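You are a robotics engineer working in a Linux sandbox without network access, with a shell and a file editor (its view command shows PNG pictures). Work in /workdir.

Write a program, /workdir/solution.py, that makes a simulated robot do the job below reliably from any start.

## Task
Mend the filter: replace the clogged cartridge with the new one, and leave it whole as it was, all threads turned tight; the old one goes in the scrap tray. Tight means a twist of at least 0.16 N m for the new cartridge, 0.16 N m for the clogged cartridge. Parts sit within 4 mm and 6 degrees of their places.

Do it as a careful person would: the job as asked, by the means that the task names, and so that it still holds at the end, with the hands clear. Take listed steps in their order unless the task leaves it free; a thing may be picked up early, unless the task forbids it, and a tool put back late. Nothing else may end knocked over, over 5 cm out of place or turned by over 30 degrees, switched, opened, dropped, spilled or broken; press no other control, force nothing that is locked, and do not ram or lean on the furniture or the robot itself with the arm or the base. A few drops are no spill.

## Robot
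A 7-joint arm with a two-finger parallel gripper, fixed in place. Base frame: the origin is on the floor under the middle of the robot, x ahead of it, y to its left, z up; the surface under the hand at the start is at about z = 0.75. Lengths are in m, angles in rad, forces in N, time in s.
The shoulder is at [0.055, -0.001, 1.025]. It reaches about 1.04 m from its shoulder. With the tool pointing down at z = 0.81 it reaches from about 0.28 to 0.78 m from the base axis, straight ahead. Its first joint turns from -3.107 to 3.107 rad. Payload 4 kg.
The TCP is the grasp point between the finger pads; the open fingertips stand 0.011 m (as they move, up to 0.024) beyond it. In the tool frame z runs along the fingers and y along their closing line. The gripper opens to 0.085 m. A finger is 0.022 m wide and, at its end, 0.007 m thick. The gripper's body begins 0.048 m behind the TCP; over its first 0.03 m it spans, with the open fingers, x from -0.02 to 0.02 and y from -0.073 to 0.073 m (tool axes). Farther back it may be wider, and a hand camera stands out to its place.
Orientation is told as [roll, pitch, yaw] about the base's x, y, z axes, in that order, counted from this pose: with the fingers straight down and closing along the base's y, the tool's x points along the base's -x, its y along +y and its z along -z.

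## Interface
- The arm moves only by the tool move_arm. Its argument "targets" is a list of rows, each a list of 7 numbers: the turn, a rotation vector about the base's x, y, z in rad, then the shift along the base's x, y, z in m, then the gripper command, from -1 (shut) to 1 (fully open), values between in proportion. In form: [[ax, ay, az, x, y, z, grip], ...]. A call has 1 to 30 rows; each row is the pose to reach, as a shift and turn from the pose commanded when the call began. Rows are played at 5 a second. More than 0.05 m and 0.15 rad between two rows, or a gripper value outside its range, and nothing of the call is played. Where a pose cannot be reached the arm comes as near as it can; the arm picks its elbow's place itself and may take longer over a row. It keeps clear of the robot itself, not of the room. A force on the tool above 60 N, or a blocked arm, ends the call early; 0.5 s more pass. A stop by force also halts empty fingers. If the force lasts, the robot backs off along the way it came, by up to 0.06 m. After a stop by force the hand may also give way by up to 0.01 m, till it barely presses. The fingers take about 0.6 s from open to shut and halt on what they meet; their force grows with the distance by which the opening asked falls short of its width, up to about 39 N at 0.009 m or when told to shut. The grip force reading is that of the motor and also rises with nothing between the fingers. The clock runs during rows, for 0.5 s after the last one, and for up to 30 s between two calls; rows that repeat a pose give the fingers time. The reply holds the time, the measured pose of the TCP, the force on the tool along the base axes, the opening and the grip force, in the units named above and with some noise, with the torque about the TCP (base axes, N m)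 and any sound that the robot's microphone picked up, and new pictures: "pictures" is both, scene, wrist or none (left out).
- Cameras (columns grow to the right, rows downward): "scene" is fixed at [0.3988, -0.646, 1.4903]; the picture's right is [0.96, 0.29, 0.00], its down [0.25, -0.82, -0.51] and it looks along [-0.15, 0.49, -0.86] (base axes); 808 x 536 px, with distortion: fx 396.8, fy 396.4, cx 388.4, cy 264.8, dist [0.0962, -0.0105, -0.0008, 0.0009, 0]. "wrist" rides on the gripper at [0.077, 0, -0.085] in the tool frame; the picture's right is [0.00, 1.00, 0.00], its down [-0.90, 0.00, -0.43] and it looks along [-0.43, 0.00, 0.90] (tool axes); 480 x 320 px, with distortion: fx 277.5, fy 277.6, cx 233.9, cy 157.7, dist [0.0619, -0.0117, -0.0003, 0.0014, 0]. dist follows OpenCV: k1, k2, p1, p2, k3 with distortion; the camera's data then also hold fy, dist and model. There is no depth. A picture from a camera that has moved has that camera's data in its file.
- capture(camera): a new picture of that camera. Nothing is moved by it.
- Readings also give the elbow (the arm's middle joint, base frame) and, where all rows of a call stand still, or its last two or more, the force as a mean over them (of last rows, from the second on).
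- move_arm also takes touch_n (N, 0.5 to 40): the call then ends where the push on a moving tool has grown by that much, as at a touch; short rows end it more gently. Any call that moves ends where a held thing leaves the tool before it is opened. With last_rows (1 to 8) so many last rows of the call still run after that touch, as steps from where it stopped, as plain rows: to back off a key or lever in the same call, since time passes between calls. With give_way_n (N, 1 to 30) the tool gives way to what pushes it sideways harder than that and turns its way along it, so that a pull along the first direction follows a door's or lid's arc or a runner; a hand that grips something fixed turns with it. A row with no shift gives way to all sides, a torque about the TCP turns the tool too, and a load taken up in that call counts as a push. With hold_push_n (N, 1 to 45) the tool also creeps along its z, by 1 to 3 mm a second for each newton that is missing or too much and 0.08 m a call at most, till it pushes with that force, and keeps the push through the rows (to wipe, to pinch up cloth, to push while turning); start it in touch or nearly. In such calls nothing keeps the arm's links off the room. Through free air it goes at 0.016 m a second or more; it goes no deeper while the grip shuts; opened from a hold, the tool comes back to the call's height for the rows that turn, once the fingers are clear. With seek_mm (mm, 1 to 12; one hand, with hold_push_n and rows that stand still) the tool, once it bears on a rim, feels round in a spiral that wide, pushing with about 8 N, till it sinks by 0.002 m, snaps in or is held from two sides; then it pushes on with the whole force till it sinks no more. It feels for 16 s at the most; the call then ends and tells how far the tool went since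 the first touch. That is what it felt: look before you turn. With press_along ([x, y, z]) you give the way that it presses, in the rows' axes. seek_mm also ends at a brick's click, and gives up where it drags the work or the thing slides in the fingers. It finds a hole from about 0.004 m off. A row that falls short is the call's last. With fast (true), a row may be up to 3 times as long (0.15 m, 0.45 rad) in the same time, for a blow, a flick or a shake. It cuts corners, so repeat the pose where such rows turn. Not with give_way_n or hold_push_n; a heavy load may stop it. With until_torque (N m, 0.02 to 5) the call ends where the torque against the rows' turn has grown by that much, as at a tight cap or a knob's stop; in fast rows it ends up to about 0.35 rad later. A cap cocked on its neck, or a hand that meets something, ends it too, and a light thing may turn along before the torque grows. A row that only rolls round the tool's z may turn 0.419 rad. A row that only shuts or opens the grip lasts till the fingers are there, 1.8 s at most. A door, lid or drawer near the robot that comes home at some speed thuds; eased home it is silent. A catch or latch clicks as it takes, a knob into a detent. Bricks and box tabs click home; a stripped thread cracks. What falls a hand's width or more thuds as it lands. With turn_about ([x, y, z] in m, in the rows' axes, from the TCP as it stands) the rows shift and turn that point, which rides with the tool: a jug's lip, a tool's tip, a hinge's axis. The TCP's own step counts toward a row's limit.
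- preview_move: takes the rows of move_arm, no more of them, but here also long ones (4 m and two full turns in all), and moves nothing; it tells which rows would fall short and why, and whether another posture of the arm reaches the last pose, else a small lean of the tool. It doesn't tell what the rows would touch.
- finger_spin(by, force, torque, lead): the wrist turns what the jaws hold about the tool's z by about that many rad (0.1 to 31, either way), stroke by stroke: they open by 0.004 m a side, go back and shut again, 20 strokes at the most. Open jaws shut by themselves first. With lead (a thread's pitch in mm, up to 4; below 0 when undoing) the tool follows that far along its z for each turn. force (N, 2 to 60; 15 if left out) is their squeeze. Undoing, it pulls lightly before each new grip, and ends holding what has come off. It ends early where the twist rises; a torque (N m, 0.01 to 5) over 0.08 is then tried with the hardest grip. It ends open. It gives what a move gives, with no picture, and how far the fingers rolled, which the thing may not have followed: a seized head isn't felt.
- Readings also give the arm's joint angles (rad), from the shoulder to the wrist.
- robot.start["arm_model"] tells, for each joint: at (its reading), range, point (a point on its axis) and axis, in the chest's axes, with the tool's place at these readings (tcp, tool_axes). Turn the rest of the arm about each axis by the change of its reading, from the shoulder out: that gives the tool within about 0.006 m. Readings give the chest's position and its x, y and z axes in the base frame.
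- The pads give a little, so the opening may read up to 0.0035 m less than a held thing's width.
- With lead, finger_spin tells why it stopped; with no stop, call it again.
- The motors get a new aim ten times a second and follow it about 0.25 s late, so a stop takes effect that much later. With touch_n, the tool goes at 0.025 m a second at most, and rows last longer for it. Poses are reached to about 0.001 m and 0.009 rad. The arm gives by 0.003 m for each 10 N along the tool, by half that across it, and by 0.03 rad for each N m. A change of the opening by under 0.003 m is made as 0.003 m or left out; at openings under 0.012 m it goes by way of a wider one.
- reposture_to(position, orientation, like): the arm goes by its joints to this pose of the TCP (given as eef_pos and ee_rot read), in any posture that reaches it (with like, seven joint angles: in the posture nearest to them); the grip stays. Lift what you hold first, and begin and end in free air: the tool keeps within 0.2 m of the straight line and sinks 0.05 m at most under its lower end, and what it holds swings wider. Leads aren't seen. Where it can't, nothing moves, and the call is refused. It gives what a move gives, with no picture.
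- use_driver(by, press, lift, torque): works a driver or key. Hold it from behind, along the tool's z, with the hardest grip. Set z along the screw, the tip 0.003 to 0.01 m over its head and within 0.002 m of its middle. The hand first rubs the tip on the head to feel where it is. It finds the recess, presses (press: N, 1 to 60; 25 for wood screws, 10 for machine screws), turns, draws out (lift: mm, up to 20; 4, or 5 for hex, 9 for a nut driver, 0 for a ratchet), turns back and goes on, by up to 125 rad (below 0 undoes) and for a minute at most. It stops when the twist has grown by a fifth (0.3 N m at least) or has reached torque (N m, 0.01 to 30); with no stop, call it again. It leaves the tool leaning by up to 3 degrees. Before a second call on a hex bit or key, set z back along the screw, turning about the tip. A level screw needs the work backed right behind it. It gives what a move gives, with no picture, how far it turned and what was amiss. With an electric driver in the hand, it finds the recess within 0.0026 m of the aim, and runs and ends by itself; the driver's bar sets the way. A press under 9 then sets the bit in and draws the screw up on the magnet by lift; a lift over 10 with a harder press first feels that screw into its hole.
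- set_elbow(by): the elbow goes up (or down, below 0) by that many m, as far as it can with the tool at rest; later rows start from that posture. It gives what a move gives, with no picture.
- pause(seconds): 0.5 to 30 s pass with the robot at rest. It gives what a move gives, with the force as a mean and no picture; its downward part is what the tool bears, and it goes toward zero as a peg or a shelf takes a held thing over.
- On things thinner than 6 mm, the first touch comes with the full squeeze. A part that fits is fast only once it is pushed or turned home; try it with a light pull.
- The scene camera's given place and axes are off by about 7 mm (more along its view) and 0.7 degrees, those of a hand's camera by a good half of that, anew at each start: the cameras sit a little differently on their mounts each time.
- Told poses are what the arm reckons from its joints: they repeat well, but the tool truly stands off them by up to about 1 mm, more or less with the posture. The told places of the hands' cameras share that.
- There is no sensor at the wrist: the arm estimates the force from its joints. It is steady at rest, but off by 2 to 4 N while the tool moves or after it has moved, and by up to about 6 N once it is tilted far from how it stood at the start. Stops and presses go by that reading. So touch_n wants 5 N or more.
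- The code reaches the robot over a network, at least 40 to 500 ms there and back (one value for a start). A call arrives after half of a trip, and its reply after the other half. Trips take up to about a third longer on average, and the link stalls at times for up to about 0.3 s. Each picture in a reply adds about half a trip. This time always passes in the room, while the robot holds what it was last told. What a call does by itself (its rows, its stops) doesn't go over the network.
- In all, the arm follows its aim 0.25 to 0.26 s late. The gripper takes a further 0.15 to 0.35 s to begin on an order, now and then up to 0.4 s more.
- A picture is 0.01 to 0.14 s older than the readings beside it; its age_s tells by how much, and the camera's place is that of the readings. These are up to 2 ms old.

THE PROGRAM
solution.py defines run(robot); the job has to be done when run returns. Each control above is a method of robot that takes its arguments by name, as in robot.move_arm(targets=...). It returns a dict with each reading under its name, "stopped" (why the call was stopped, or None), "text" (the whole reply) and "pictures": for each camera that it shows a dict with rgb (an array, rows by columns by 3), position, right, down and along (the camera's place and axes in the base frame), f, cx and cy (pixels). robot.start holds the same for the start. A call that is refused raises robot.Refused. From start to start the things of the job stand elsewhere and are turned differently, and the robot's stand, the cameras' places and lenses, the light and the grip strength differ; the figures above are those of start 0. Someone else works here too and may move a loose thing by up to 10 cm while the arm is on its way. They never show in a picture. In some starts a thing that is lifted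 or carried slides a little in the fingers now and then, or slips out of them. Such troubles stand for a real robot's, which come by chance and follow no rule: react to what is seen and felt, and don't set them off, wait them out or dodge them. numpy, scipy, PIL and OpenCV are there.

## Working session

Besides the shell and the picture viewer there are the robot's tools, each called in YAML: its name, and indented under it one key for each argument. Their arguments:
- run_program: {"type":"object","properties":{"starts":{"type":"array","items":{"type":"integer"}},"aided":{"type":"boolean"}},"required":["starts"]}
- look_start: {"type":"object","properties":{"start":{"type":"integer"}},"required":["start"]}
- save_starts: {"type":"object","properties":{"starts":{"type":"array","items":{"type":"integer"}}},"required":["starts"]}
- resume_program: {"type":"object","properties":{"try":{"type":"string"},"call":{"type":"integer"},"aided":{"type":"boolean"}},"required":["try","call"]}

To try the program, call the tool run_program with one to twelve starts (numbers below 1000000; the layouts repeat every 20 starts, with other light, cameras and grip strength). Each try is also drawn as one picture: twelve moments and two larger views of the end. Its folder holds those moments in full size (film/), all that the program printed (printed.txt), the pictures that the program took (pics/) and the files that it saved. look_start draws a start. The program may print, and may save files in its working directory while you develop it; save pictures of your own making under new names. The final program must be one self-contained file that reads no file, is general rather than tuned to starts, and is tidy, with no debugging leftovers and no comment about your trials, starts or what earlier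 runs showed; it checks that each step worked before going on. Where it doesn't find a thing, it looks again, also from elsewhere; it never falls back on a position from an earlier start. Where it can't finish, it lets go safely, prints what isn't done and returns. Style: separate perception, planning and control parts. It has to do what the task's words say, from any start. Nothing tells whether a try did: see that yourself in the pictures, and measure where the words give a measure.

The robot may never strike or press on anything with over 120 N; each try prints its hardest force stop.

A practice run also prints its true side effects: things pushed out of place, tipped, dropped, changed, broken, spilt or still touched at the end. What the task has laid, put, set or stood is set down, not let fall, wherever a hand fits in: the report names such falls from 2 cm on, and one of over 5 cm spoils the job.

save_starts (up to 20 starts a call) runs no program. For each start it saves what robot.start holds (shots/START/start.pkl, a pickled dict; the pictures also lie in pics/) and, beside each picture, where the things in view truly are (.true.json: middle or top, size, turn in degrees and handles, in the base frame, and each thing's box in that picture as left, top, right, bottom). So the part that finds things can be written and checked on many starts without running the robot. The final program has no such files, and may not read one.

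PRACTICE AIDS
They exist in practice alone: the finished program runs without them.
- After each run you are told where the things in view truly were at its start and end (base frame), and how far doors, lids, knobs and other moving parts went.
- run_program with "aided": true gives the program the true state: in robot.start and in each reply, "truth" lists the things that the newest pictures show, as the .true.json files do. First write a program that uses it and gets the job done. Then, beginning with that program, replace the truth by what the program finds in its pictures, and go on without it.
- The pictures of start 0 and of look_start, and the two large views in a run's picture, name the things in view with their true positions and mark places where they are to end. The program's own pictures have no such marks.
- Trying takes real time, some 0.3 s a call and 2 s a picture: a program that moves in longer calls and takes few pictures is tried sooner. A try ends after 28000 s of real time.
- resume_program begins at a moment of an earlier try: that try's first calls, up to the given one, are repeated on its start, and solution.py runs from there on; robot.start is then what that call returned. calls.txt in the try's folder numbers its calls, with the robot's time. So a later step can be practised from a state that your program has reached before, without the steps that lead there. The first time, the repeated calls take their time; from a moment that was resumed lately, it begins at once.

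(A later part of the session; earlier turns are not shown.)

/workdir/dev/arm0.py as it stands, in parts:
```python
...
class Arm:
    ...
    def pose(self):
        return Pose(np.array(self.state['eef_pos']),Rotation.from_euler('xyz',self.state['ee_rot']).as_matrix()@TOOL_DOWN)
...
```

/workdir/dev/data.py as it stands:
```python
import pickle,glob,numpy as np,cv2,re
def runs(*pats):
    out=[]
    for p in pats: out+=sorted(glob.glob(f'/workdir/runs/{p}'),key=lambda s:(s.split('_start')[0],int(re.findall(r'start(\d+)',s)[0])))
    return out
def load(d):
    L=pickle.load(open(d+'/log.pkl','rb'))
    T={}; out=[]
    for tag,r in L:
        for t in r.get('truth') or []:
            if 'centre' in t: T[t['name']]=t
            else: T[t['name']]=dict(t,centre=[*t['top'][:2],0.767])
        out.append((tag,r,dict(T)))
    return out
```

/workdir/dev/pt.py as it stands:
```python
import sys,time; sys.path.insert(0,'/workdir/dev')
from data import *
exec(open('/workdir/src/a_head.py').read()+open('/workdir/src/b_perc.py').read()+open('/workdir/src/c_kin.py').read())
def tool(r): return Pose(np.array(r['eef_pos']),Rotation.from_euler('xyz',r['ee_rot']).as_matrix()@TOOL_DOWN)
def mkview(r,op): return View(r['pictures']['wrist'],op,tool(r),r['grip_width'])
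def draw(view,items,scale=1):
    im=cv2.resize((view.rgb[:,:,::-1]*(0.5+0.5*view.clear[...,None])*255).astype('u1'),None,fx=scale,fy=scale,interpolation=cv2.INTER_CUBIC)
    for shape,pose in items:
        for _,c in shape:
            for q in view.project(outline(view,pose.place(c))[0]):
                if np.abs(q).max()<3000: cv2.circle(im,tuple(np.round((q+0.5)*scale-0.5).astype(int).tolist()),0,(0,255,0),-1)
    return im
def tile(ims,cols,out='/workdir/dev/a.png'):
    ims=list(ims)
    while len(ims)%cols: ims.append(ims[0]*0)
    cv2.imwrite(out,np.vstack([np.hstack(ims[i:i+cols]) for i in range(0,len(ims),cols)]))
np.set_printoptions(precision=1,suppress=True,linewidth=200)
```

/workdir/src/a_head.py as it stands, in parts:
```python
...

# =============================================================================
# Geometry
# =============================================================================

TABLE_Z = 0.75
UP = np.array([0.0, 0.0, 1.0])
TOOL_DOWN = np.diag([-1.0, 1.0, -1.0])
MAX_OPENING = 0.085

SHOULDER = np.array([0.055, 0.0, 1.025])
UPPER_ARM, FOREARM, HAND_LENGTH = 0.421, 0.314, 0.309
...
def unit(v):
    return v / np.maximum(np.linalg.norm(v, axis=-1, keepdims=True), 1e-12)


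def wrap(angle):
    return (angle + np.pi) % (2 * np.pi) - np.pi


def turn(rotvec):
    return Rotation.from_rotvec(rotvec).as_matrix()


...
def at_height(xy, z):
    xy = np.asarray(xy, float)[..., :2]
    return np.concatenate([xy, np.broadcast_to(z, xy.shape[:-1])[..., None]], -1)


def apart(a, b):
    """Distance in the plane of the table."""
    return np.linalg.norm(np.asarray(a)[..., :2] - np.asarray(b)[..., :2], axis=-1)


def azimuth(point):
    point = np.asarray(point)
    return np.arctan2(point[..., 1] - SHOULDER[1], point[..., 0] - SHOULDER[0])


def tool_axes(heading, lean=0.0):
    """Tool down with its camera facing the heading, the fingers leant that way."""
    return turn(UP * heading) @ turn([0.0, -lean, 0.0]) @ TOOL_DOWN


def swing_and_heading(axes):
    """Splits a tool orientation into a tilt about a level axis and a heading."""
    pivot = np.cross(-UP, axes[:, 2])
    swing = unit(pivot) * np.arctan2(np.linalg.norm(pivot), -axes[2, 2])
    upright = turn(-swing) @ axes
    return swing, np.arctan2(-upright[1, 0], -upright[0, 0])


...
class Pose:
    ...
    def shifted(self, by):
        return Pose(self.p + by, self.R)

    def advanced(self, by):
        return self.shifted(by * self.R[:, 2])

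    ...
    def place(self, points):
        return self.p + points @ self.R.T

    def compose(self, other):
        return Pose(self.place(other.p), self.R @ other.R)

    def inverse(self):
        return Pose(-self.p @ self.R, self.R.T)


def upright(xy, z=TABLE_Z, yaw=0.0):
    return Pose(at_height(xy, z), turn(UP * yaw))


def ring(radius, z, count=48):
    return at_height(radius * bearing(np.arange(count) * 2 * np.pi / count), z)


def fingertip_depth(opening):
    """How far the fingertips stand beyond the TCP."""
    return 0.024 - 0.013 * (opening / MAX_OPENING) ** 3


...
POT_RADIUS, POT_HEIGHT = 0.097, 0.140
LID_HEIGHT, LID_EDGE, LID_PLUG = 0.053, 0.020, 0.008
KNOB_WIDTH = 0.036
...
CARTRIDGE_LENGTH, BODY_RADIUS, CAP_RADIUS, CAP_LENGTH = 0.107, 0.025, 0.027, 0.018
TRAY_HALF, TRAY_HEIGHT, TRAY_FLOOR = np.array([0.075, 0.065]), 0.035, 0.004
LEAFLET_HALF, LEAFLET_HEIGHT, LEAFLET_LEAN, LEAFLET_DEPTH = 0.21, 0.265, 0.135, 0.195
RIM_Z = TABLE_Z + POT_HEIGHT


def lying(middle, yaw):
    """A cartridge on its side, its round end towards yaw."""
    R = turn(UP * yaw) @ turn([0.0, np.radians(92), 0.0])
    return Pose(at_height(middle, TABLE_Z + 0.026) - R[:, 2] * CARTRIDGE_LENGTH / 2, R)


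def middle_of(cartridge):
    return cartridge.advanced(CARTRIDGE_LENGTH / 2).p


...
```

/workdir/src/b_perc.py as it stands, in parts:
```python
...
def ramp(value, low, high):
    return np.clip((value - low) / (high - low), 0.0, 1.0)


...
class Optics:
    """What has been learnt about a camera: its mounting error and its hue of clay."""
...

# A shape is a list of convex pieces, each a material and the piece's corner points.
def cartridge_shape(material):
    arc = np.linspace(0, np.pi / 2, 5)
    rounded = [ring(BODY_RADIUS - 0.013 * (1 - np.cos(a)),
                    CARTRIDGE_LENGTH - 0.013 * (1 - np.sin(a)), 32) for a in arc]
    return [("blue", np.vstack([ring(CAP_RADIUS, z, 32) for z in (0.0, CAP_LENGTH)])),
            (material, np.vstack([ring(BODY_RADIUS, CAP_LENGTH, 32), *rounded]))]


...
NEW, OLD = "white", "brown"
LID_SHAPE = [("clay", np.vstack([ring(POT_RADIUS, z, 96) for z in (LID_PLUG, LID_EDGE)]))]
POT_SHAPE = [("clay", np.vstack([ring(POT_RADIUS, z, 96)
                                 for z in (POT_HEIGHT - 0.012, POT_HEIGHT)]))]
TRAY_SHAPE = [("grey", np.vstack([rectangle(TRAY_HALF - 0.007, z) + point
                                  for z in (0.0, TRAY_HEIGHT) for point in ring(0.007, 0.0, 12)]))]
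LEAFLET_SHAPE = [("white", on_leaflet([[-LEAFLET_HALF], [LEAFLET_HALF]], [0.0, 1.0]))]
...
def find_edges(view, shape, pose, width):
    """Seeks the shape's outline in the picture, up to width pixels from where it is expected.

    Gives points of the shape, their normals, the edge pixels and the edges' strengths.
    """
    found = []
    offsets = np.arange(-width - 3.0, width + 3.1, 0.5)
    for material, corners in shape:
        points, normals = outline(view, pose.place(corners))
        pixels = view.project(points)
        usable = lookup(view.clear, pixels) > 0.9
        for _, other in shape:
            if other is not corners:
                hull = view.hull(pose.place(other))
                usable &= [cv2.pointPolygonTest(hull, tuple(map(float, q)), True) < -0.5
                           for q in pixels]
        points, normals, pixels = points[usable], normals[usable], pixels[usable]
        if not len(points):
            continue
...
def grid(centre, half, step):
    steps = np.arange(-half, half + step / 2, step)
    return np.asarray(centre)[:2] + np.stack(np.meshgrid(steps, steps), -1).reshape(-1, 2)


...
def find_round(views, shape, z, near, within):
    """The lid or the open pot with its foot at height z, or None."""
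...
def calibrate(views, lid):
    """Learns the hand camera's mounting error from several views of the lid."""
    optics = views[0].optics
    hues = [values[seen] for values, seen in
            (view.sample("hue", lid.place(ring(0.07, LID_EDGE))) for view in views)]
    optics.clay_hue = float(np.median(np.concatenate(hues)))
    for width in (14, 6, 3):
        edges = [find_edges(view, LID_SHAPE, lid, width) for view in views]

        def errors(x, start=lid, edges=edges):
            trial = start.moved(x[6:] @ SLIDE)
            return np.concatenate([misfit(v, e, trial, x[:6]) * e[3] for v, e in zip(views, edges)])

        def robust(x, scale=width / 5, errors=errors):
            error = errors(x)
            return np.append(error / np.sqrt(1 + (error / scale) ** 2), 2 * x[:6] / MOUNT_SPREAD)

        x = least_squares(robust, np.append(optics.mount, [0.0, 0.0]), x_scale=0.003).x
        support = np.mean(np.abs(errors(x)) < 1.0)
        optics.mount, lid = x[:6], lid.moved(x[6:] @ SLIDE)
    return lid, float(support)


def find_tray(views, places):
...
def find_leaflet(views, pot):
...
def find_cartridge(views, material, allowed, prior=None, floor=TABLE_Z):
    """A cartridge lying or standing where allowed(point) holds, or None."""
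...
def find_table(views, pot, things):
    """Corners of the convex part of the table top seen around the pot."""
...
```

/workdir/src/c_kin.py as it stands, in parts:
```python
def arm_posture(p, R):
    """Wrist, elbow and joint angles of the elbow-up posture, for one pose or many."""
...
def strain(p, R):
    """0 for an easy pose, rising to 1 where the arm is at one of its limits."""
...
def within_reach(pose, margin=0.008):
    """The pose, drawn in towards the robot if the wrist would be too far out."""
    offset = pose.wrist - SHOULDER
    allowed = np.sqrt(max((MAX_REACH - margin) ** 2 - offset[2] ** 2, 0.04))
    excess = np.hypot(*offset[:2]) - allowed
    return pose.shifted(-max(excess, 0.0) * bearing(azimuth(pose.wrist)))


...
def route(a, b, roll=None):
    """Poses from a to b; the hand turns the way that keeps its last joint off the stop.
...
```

View /workdir/dev/a.png

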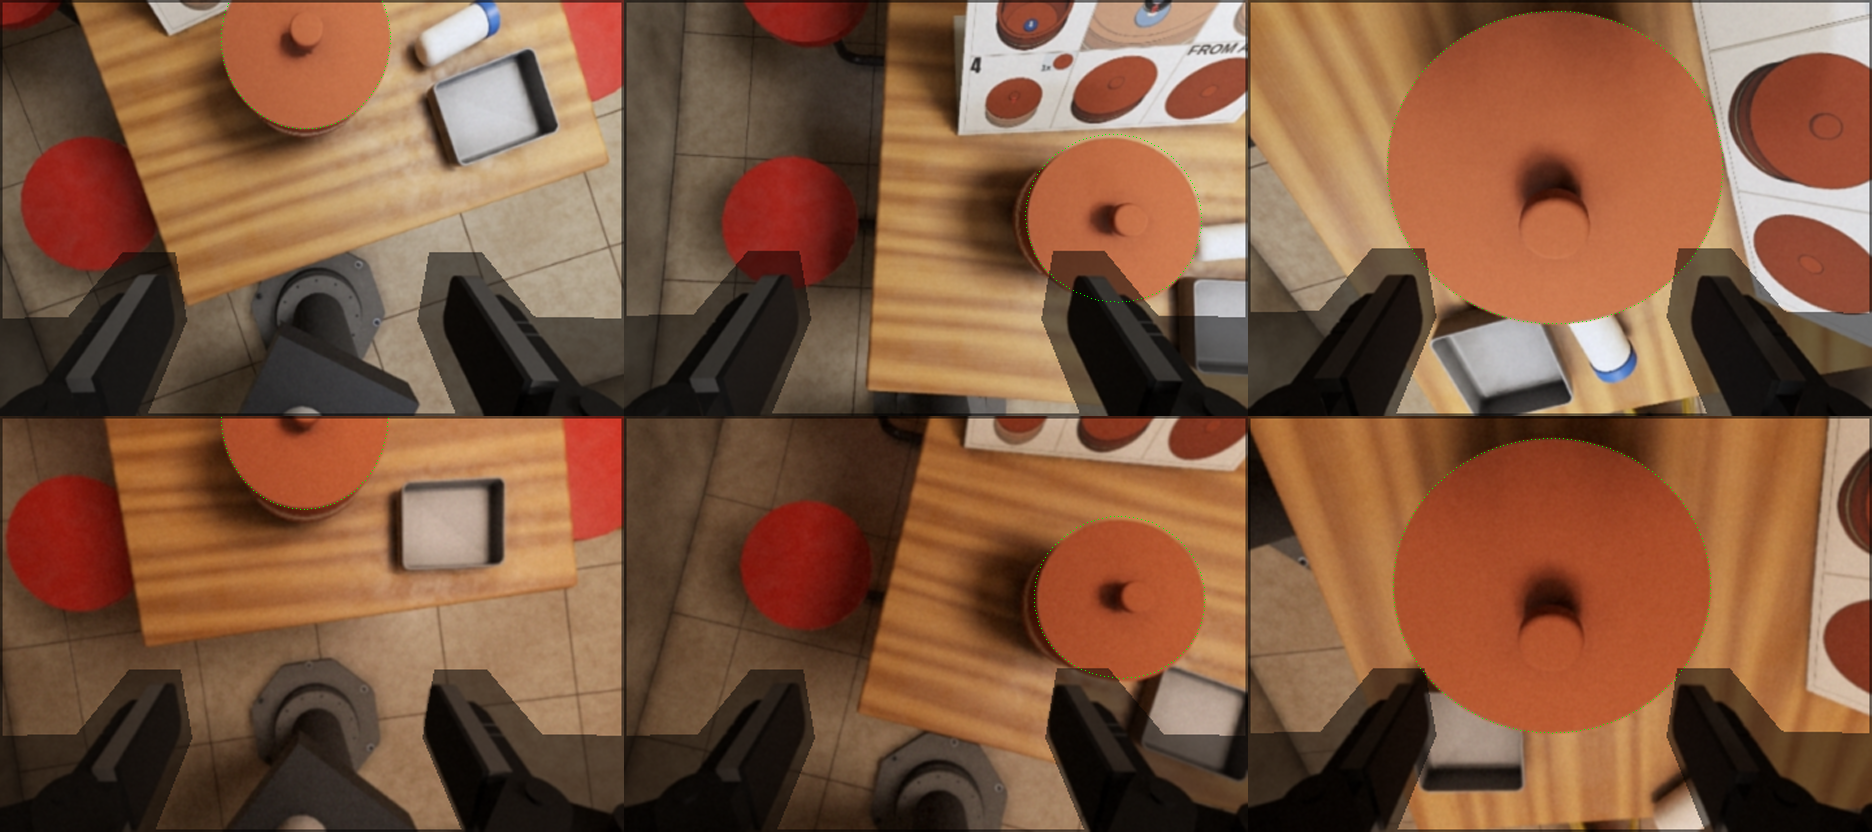

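```bash
cd /workdir; python3 - <<'E'
s=open('src/a_head.py').read()
s=s.replace("LID_HEIGHT, LID_EDGE, LID_PLUG = 0.053, 0.020, 0.008","LID_HEIGHT, LID_DOME, LID_EDGE, LID_PLUG = 0.053, 0.027, 0.013, 0.008")
s=s.replace("RIM_Z = TABLE_Z + POT_HEIGHT\n","RIM_Z = TABLE_Z + POT_HEIGHT\nLID_ON_Z = RIM_Z - LID_PLUG\n")
open('src/a_head.py','w').write(s)
s=open('src/b_perc.py').read()
s=s.replace('''# A shape is a list of convex pieces, each a material and the piece's corner points.
''','''# A shape is a list of convex pieces, each a material and the piece's corner points.
# A piece with no material is not sought; it only blots out the edges that meet it.
''')
s=s.replace('''LID_SHAPE = [("clay", np.vstack([ring(POT_RADIUS, z, 96) for z in (LID_PLUG, LID_EDGE)]))]
POT_SHAPE = [("clay", np.vstack([ring(POT_RADIUS, z, 96)
                                 for z in (POT_HEIGHT - 0.012, POT_HEIGHT)]))]
''','''POT_WALL = np.vstack([ring(POT_RADIUS - 0.003, z) for z in (0.02, POT_HEIGHT - 0.01)])
POT_SHAPE = [("clay", ring(POT_RADIUS, POT_HEIGHT, 96)), (None, POT_WALL)]
LID_SHAPE = [("clay", np.vstack([ring(POT_RADIUS, z, 96) for z in (LID_PLUG, LID_EDGE)]))]
LID_ON_SHAPE = LID_SHAPE + [(None, POT_WALL - UP * (LID_ON_Z - TABLE_Z))]
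''')
s=s.replace('''    for material, corners in shape:
        points, normals = outline''','''    for material, corners in shape:
        if material is None:
            continue
        points, normals = outline''')
s=s.replace("edges = [find_edges(view, LID_SHAPE, lid, width) for view in views]","edges = [find_edges(view, LID_ON_SHAPE, lid, width) for view in views]")
open('src/b_perc.py','w').write(s)
s=open('src/c_kin.py').read()
s='''
# =============================================================================
# Planning
# =============================================================================

TOP_GRIP = CARTRIDGE_LENGTH - 0.021     # TCP above the foot when held from above
KNOB_GRIP = LID_HEIGHT - 0.001
STAND_OFF = 0.05                        # straight run-in before a side grasp

'''+s
open('src/c_kin.py','w').write(s)
E
cat > src/d_plan.py <<'E'

def prism_gap(across, above):
    """Signed distance to a solid, from the distances to its side and to its end."""
    return (np.hypot(np.maximum(across, 0), np.maximum(above, 0))
            + np.minimum(np.maximum(across, above), 0))


def cartridge_gap(cartridge, points):
    local = cartridge.inverse().place(points)
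    radial, along = np.hypot(local[..., 0], local[..., 1]), local[..., 2]
    body = prism_gap(radial - BODY_RADIUS + 0.012,
                     np.maximum(along - CARTRIDGE_LENGTH + 0.012, 0.012 - along)) - 0.012
    return np.minimum(body, prism_gap(radial - CAP_RADIUS, np.maximum(along - CAP_LENGTH, -along)))


def table_margin(table, points):
    """How far inside the table's edge the points lie."""
    inward = unit(np.roll(table, -1, 0) - table) @ np.array([[0.0, 1.0], [-1.0, 0.0]])
    inward *= np.sign(((table.mean(0) - table) * inward).sum(1))[:, None]
    return (np.asarray(points)[..., :2] @ inward.T - (table * inward).sum(1)).min(-1)


@dataclass
class Layout:
    """Where things are; None for what is in the hand, in the pot or not known."""
    table: np.ndarray = None
    pot: Pose = None
    lid: Pose = None
    tray: Pose = None
    leaflet: Pose = None
    new: Pose = None
    old: Pose = None

    def gap(self, points):
        """Distance from the points to the nearest thing on the table."""
        z, gaps = points[..., 2], [np.ones(points.shape[:-1])]
        if self.pot:
            gaps.append(prism_gap(apart(points, self.pot.p) - POT_RADIUS, z - RIM_Z))
        if self.lid:
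            off, high = apart(points, self.lid.p), z - self.lid.p[2]
            gaps += [prism_gap(off - POT_RADIUS, high - LID_DOME),
                     prism_gap(off - KNOB_WIDTH / 2, high - LID_HEIGHT)]
        if self.tray:
            local = self.tray.inverse().place(points)
            gaps.append(prism_gap(prism_gap(*np.moveaxis(np.abs(local[..., :2]) - TRAY_HALF, -1, 0)),
                                  local[..., 2] - TRAY_HEIGHT))
        if self.leaflet:
            x, y, high = np.moveaxis(self.leaflet.inverse().place(points), -1, 0)
            face = (high * LEAFLET_LEAN - y * LEAFLET_HEIGHT) / np.hypot(LEAFLET_LEAN, LEAFLET_HEIGHT)
            gaps.append(prism_gap(np.abs(x) - LEAFLET_HALF,
                                  np.max([face, -y, y - LEAFLET_DEPTH, high - LEAFLET_HEIGHT], 0)))
        gaps += [cartridge_gap(c, points) for c in (self.new, self.old) if c]
        return np.min(gaps, axis=0)

    def floor_gap(self, places):
        return self.gap(at_height(places, TABLE_Z + 0.002))


def hand_balls(opening):
    """The hand as balls (x, y, z, radius) in the tool frame; the fingertips come first."""
    tip, half = fingertip_depth(opening), opening / 2
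    balls = [(x, s * (half + y), tip, 0.0) for s in (-1, 1) for x in (-0.011, 0.011)
             for y in (0.0, 0.007)]
    for s in (-1, 1):
        balls += [(x, s * (half + 0.005), tip - 0.02, 0.005) for x in (-0.006, 0.006)]
        balls += [(0, s * (half + 0.014), tip - 0.042, 0.014),
                  (0, s * (half + 0.011), tip - 0.065, 0.021), (0, s * 0.04, -0.08, 0.026),
                  (0.058, s * 0.026, -0.155, 0.024)]
    balls += [(x, 0, -0.06, 0.012) for x in (-0.01, 0.01)]
    balls += [(0, 0, z, 0.044) for z in np.arange(-0.11, -0.3, -0.04)]
    balls += [(0.079, 0, -0.097, 0.023), (-0.044, 0, -0.097, 0.023), (-0.044, 0, -0.115, 0.023)]
    return np.array(balls, float)


FINGERTIPS = 8


def cartridge_balls(held):
    centres = held.place(np.outer([0.018, 0.04, 0.06, 0.085], UP))
    return np.column_stack([centres, [0.032, 0.027, 0.027, 0.027]])


def lid_balls(held):
    centres = held.place(np.vstack([ring(r, 0.012, 24) for r in (0.04, POT_RADIUS - 0.01)]))
    return np.column_stack([centres, np.full(len(centres), 0.012)])


def placed(p, R, balls):
    return p[..., None, :] + balls[:, :3] @ np.swapaxes(R, -1, -2)


def room(layout, p, R, balls):
    """Least gap between the arm, at one pose or many, and the things and the table."""
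    _, wrist, elbow, _ = arm_posture(p, R)
    along = np.array([0.0, 0.25, 0.5])[:, None]
    centres = np.concatenate([placed(p, R, balls), wrist[..., None, :] * (1 - along)
                              + elbow[..., None, :] * along], -2)
    radii = np.append(balls[:, 3], [0.06] * len(along))
    over_table = centres[..., FINGERTIPS + 4:, 2] - TABLE_Z - radii[FINGERTIPS + 4:]
    return np.minimum((layout.gap(centres) - radii).min(-1), over_table.min(-1) + 0.012)


def pose_cost(layout, p, R, balls):
    """0 for a pose with room to spare and an easy posture; inf for one that will not do."""
    effort = strain(p, R)
    cost = np.full(effort.shape, np.inf)
    able = effort < 1.0
    space = room(layout, p[able], R[able], balls)
    cost[able] = np.where(space > -0.004, effort[able] ** 2 + 3 * ramp(space, 0.03, 0.005) ** 2
                          + 30 * ramp(space, 0.005, -0.004), np.inf)
    return cost


def stacked(poses):
    return np.array([pose.p for pose in poses]), np.array([pose.R for pose in poses])


def plan_transit(layout, a, b, balls, roll=None):
    """The lowest way up, across and down from a to b that keeps clear, or None."""
    best, best_cost = None, np.inf
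    for straighten in (False, True):
        for rise in (0.0, 0.03, 0.06, 0.1, 0.14, 0.18, 0.23):
            z = max(a.p[2], b.p[2], min(a.p[2], b.p[2]) + rise)
            stops = [within_reach(Pose(at_height(end.p, z), end.R)) for end in (a, b)]
            if straighten:
                stops[1:1] = [within_reach(Pose(stop.p, tool_axes(swing_and_heading(stop.R)[1])))
                              for stop in stops]
            path = [a]
            for stop in stops + [b]:
                if np.linalg.norm(stop.p - path[-1].p) + np.abs(stop.R - path[-1].R).max() > 1e-4:
                    path += route(path[-1], stop, roll if np.allclose(path[-1].R, a.R) else None)
            p, R = stacked(path + [b])
            space, effort = room(layout, p, R, balls), strain(p, R)
            rolls = arm_posture(p, R)[3][:, 6]
            to_ends = [np.linalg.norm(p - end.p, axis=1)
                       + 0.1 * np.abs(R - end.R).max((1, 2)) for end in (a, b)]
            wanted = np.min([np.full(len(p), 0.025), space[0] - 0.003 + 0.15 * to_ends[0],
                             space[-1] - 0.003 + 0.15 * to_ends[1]], axis=0)
            shortfall = max((wanted - space).max(), 0.0)
            strained = (effort.max() > max(1.15, effort[0] + 0.1)
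                        or np.abs(np.diff(rolls)).max() > 1.0)
            cost = shortfall + 0.004 * strained
            if cost == 0.0:
                return path[1:] or [b]
            if cost < best_cost and space.min() > min(space[0], space[-1], 0.008) - 0.003:
                best, best_cost = path[1:] or [b], cost
    return best


def easy_headings(point, spread=2.1):
    """Headings round the one that has the last joint in the middle of its range."""
    return azimuth(point) + np.pi + np.linspace(-spread, spread, 15)


def plan_top_pose(layout, point, balls, wish=None):
    """The best tool-down pose with the TCP at the point, or None."""
    headings = easy_headings(point)
    R = np.array([tool_axes(heading) for heading in headings])
    cost = pose_cost(layout, np.tile(point, (len(R), 1)), R, balls)
    cost += 0.05 * np.abs(wrap(headings - (headings.mean() if wish is None else wish)))
    return Pose(np.array(point), R[cost.argmin()]) if np.isfinite(cost.min()) else None


def free_places(layout, margin, space, step=0.02):
    places = grid(layout.pot.p, 0.5, step)
    places = places[(table_margin(layout.table, places) > margin)
                    & (np.abs(apart(places, SHOULDER) - 0.49) < 0.2)]
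    return places[layout.floor_gap(places) > space]


def plan_lid_place(layout):
    """A place on the table for the lid, or None."""
    layout = replace(layout, lid=None)
    places = free_places(layout, 0.045, POT_RADIUS + 0.008, step=0.01)
    if not len(places):
        return None
    cost = (2 * ramp(table_margin(layout.table, places), 0.11, 0.045) ** 2
            + 2 * ramp(layout.floor_gap(places) - POT_RADIUS, 0.04, 0.008) ** 2
            + 2 * ramp(apart(places, SHOULDER), 0.6, 0.69) + ramp(apart(places, SHOULDER), 0.36, 0.29)
            + apart(places, layout.pot.p))
    return upright(places[cost.argmin()])


@dataclass
class Grasp:
    tool: Pose
    opening: float
    held: Pose                          # the cartridge in the tool frame
    cost: float = 0.0


def side_grasps(cartridge, pitches, rolls=(0.0,), skews=(0.0,), stations=(0.05, 0.062, 0.075)):
    """Grasps across a lying cartridge.

    The fingers are pitched towards its cap, rolled about its axis, and skewed about the
    vertical; on shutting they turn it by the skew.
    """
    yaw = np.arctan2(-cartridge.R[1, 2], -cartridge.R[0, 2])
    grasps = []
    for pitch, roll, skew, flip in np.stack(np.meshgrid(pitches, rolls, skews, (0, 1)), -1).reshape(-1, 4):
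        frame = turn(UP * (yaw + skew)) @ turn([roll, 0.0, 0.0])
        R = frame @ turn([0.0, -pitch, 0.0]) @ tool_axes(np.pi * flip)
        opening = min(0.052 / np.cos(skew) + 0.04 * abs(np.tan(skew))
                      + (0.012 if abs(roll) > 0.2 else 0.02), MAX_OPENING)
        tips = np.vstack([hand_balls(w)[:FINGERTIPS, :3] for w in (opening, 2 * BODY_RADIUS)]) @ R.T
        back = max((TABLE_Z + 0.003 - middle_of(cartridge)[2] - tips[:, 2].min()) / np.cos(roll), 0.002)
        bite = -(tips[FINGERTIPS:] @ frame[:, 2]).min() - back
        if bite < 0.005:
            continue
        for station in stations:
            point = cartridge.advanced(station).p
            tool = Pose(point + back * frame[:, 2], R)
            turned = turn(UP * skew) @ cartridge.R
            held = tool.inverse().compose(Pose(point - station * turned[:, 2], turned))
            cost = (3 * ramp(bite, 0.016, 0.005) ** 2 + abs(roll) + 5 * abs(skew)
                    + 8 * abs(station - 0.066))
            if (cartridge_gap(held, hand_balls(0.06)[:, :3]) - hand_balls(0.06)[:, 3]).min() > 0.002:
                grasps.append(Grasp(tool, opening, held, float(cost)))
    return grasps


def rate_grasps(layout, grasps):
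    """The grasps that can be made, with the cost of their poses added."""
    rated = []
    for opening in {grasp.opening for grasp in grasps}:
        group = [grasp for grasp in grasps if grasp.opening == opening]
        p, R = stacked([grasp.tool for grasp in group])
        costs = np.max([pose_cost(layout, p - back * R[..., 2], R, hand_balls(opening))
                        for back in (0.0, STAND_OFF)], axis=0)
        rated += [replace(g, cost=g.cost + c) for g, c in zip(group, costs) if np.isfinite(c)]
    return rated


def spread_over(places, tool, z):
    """The tool's pose, given for a thing at the origin, for every place and many yaws."""
    spins = turn(np.outer(np.radians(np.arange(0, 360, 15)), UP))
    p = at_height(places, z)[:, None] + spins @ tool.p
    return p.reshape(-1, 3), np.tile(spins @ tool.R, (len(places), 1, 1))


def plan_stand(layout, held, near, places=None, z=TABLE_Z):
    """Tool poses, the best first, that stand a held cartridge up, each with its cost."""
    if places is None:
        places = free_places(layout, 0.05, CAP_RADIUS + 0.025)
    lid_place = plan_lid_place(layout) if layout.lid.p[2] > TABLE_Z + 0.1 else None
    if not len(places):
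        return []
    extra = (ramp(table_margin(layout.table, places), 0.13, 0.05) ** 2 + apart(places, near)
             + 2 * ramp(layout.floor_gap(places), 0.085, 0.05) ** 2
             + 3 * ramp(apart(places, SHOULDER), 0.62, 0.69) + ramp(apart(places, SHOULDER), 0.4, 0.3))
    if lid_place:
        extra += 5 * ramp(apart(places, lid_place.p), POT_RADIUS + 0.085, POT_RADIUS + 0.05)
    p, R = spread_over(places, held.inverse(), z)
    cost = pose_cost(layout, p, R, hand_balls(0.072)) + np.repeat(extra, len(p) // len(places))
    return [(Pose(p[i], R[i]), cost[i]) for i in np.argsort(cost)[:12] if np.isfinite(cost[i])]


def plan_lay(layout, held, near):
    """Tool poses, the best first, that lay a held cartridge where it can be grasped well."""
    places = free_places(layout, 0.07, CAP_RADIUS + 0.015)
    if not len(places):
        return []
    model = lying([0.0, 0.0], np.pi).shifted(-UP * TABLE_Z)
    sides = [Pose(model.p, model.R @ turn(UP * a)).compose(held.inverse())
             for a in np.radians(np.arange(0, 360, 2))]
    p, R = spread_over(places, min(sides, key=lambda tool: abs(tool.R[2, 1]) + tool.R[2, 2]), TABLE_Z)
    cost = pose_cost(layout, p, R, hand_balls(0.072))
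    regrasps = side_grasps(model.shifted(UP * TABLE_Z), np.radians([35, 45]), stations=(0.075,))
    cost += np.min([pose_cost(layout, *spread_over(places, g.tool, 0.0), hand_balls(g.opening))
                    for g in regrasps], axis=0)
    ends = [spread_over(places, Pose(model.advanced(s).p * [1, 1, 0], np.eye(3)), TABLE_Z)[0]
            for s in (0.0, CARTRIDGE_LENGTH)]
    cost += np.repeat(apart(places, near), len(p) // len(places))
    for end in ends:
        cost += (10 * ramp(layout.floor_gap(end), 0.06, 0.03) ** 2
                 + 2 * ramp(table_margin(layout.table, end), 0.12, 0.04) ** 2)
    return [(Pose(p[i], R[i]), cost[i]) for i in np.argsort(cost)[:12] if np.isfinite(cost[i])]


def standing_tilt(held):
    """The tool's tilt from straight down when the held cartridge stands upright."""
    return np.arccos(np.clip(-held.R[2, 2], -1, 1))


MAX_STANDING_TILT = np.radians(72)


def plan_pick(layout, cartridge):
    """Grasps of a lying cartridge, the best first; those that let it be stood up count most."""
    grasps = rate_grasps(layout, side_grasps(cartridge, np.radians(np.arange(-50, 56, 7.5)),
                                             np.radians([-28, -22, -15, -8, 0, 8, 15, 22, 28]),
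                                             np.radians([-26, -14, 0, 14, 26])))
    for grasp in grasps:
        tilt = standing_tilt(grasp.held)
        grasp.cost += (2.5 + 0.5 * abs(tilt - np.pi / 2) if tilt > MAX_STANDING_TILT
                       else 1.5 * ramp(tilt, np.radians(48), MAX_STANDING_TILT) ** 2)
    return sorted(grasps, key=lambda grasp: grasp.cost)

E
python3 - <<'E'
s=open('/workdir/dev/pt.py').read()
s=s.replace("open('/workdir/src/c_kin.py').read())","open('/workdir/src/c_kin.py').read()+open('/workdir/src/d_plan.py').read())")
s=s.replace("        for _,c in shape:\n","        for m,c in shape:\n            if m is None: continue\n")
open('/workdir/dev/pt.py','w').write(s)
E
cat > dev/t1.py <<'E'
from pt import *
ims=[]; M=[]; LAY={}
for d in runs('007*','008*'):
    L=load(d); T=L[-1][2]; t0=time.time()
    op=Optics(np.zeros(6)); tl=np.array(T['clay filter lid']['centre'])
    V=[mkview(r,op) for tag,r,_ in L if tag in('over','lid') and r['pictures']]
    lid,sup=find_round(V[2:3],LID_ON_SHAPE,0.882,tl+0.05,0.25)
    lid,sup2=calibrate(V,lid); M.append(op.mount*1e3)
    V=[mkview(r,op) for tag,r,_ in L if tag in('over','lid') and r['pictures']]
    leaf,ls=find_leaflet(V[:4],lid)
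    pot=upright(lid.p)
    table=find_table(V[:4],pot,[np.vstack([lid.place(LID_SHAPE[0][1]),pot.place(ring(0.08,0))]),leaf.place(LEAFLET_SHAPE[0][1])])
    lay=Layout(table,pot,lid,None,leaf)
    pl=grid(lid.p,0.5,0.012); pl=pl[(table_margin(table,pl)>0.02)&(lay.floor_gap(pl)>0.04)]
    tray,ts=find_tray(V[:4],pl)
    c,cs,cl=find_cartridge(V[:4],NEW,lambda p: apart(p,lid.p)<0.55)
    lay.tray=tray; lay.new=c; LAY[int(d.split('start')[1])]={k:(v if k=='table' or v is None else (v.p,v.R)) for k,v in vars(lay).items()}
    yaw=lambda R,i: np.degrees(np.arctan2(R[1,i],R[0,i]))
    print(d[-7:],'lid %.2f %.2f'%(sup,sup2),(lid.p-tl)[:2]*1e3,
      '| leaf %.2f'%ls,(leaf.place(np.array([0,0.0965,0]))-T['leaflet']['centre'])[:2]*1e3 if 'leaflet' in T else '',
      '| tray %.2f'%ts,(tray.p-T['scrap tray']['centre'])[:2]*1e3,'%.0f'%((yaw(tray.R,0)-T['scrap tray']['yaw']+90)%180-90),
      '| cart %.2f %.2f'%(cs,cl),(middle_of(c)-T['new cartridge']['centre'])[:2]*1e3,'%.0f'%((yaw(c.R,2)-T['new cartridge']['yaw']+180)%360-180))
    lp=plan_lid_place(lay)
    ims.append(cv2.resize(draw(V[0],[(LID_SHAPE,lid),(LID_SHAPE,lp),(LEAFLET_SHAPE,leaf),(TRAY_SHAPE,tray),(cartridge_shape(NEW),c),([('',at_height(table,0))],upright([0,0]))]),None,fx=.8,fy=.8,interpolation=cv2.INTER_AREA))
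print(np.mean(M,0),np.std(M,0))
pickle.dump(LAY,open('lay.pkl','wb'))
tile(ims,5)
E
cd dev; python3 t1.py
```

```text
start20 lid 0.86 0.95 [-0.5 -0.6] | leaf 0.74 [ 1.2 -0.9] | tray 0.58 [  5.2 -14.5] -89 | cart 0.82 0.76 [-0.8 -1.1] -0
start21 lid 0.95 0.98 [ 0.5 -0.1] | leaf 0.98 [ 2.1 -2.8] | tray 0.54 [1.5 4.2] -0 | cart 0.91 0.65 [ 1.9 -0.9] 1
start22 lid 0.99 0.97 [-1.1  0.4] | leaf 0.83 [ 1.6 -0.6] | tray 0.68 [0.7 3.8] -0 | cart 0.95 0.73 [ 0.9 -1.4] 0
start23 lid 0.93 0.99 [-1.5  0.2] | leaf 0.86 [-0.2 -0.5] | tray 0.61 [-0.1  5.4] 1 | cart 0.89 0.65 [-1.3  0.6] 1
start24 lid 0.99 0.95 [-0.1  0.7] | leaf 0.81 [ 1.7 -1.9] | tray 0.59 [-14.3   6. ] 89 | cart 0.95 0.75 [-0.3  0.1] 0
start25 lid 0.78 0.95 [0.3 1. ] | leaf 0.82 [ 0.7 -0.9] | tray 0.63 [0.3 5.2] -1 | cart 0.94 0.65 [0.5 0.6] 0
start26 lid 1.00 0.99 [0.1 0.9] | leaf 0.75 [ 0.9 -0.9] | tray 0.55 [2.2 4.9] -0 | cart 0.93 0.73 [-0.7  1.6] -1
start27 lid 0.57 0.92 [-0.3  1. ] | leaf 0.87 [-0.9 -1.1] | tray 0.61 [4.4 2.6] -0 | cart 0.91 0.70 [-0.   0.3] -0
start28 lid 1.00 0.98 [1.2 0.5] | leaf 0.77 [3.3 0.3] | tray 0.54 [7.3 0.4] -0 | cart 0.81 0.73 [0.7 0.1] 0
start29 lid 1.00 0.99 [1.2 0.3] | leaf 0.86 [ 2.  -2.5] | tray 0.52 [3.3 3.4] -0 | cart 0.90 0.76 [ 1.2 -0.8] -0
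start30 lid 1.00 0.98 [-0.2 -0.3] | leaf 0.73 [ 1.1 -1.9] | tray 0.58 [-1.4  3.4] -0 | cart 0.93 0.78 [-0.9 -1.1] -0
start31 lid 1.00 0.97 [-0.1 -0.1] | leaf 0.86  | tray 0.64 [0.9 3.8] -1 | cart 0.87 0.63 [-0.7 -0.5] 1
_start2 lid 0.99 0.96 [-0.4  1.3] | leaf 0.84 [ 2.3 -0.3] | tray 0.57 [-3.4  4.4] -1 | cart 0.81 0.67 [ 2.8 -1.1] 0
_start7 lid 0.96 0.96 [-0.7 -0.9] | leaf 0.88 [-1.1 -2.8] | tray 0.55 [ 1.  -1.4] 3 | cart 0.89 0.81 [-0.8 -1. ] 0
_start8 lid 1.00 0.99 [ 1.5 -1.1] | leaf 0.76 [ 2.  -2.2] | tray 0.51 [ 6.6 -0.8] -0 | cart 0.88 0.76 [ 0.5 -1.1] 0
_start9 lid 0.99 0.96 [0.7 0.9] | leaf 0.83 [ 0.9 -1.6] | tray 0.58 [2.9 3.9] -0 | cart 0.90 0.75 [ 0.4 -0.8] -0
start32 lid 1.00 0.98 [1.1 1. ] | leaf 0.92 [ 2.2 -0.6] | tray 0.53 [2.4 5.3] 0 | cart 0.87 0.59 [1.6 1.5] 0
start33 lid 0.90 0.97 [-0.4  0.7] | leaf 0.73 [ 1.8 -0.6] | tray 0.67 [4.2 1.9] 0 | cart 0.93 0.73 [-0.7 -0.9] 0
start34 lid 0.97 0.98 [-0.1 -0.9] | leaf 1.00 [2.  2.4] | tray 0.57 [-2.1  2.6] 0 | cart 0.99 0.64 [ 0.5 -0.7] 0
start35 lid 1.00 0.97 [-1.8  0. ] | leaf 0.74 [ 0.1 -1. ] | tray 0.67 [0.4 2.6] -0 | cart 0.81 0.76 [-2.6 -0.3] -0
start36 lid 1.00 0.98 [-1.5 -1.2] | leaf 0.95 [ 0.4 -2.7] | tray 0.70 [1.  3.5] 0 | cart 0.86 0.73 [-1.6 -0.4] 0
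start37 lid 1.00 0.97 [-1.4  1.3] | leaf 0.68 [0.  1.7] | tray 0.57 [-6.4  4.7] 0 | cart 0.96 0.68 [-0.8  1. ] -0
start38 lid 0.98 0.96 [ 0.3 -0.6] | leaf 1.00 [ 2.1 -3. ] | tray 0.65 [1.5 4.4] -0 | cart 0.92 0.82 [-0.2 -2. ] -1
start39 lid 0.98 0.98 [-0.7 -0.7] | leaf 0.84 [-0.9 -2.2] | tray 0.56 [0.6 2.8] -1 | cart 0.95 0.75 [-0.7 -0.9] -0
[-0.   0.2  0.5 -0.6  1.  -0.6] [2.6 1.9 5.  4.  3.2 3.5]
```

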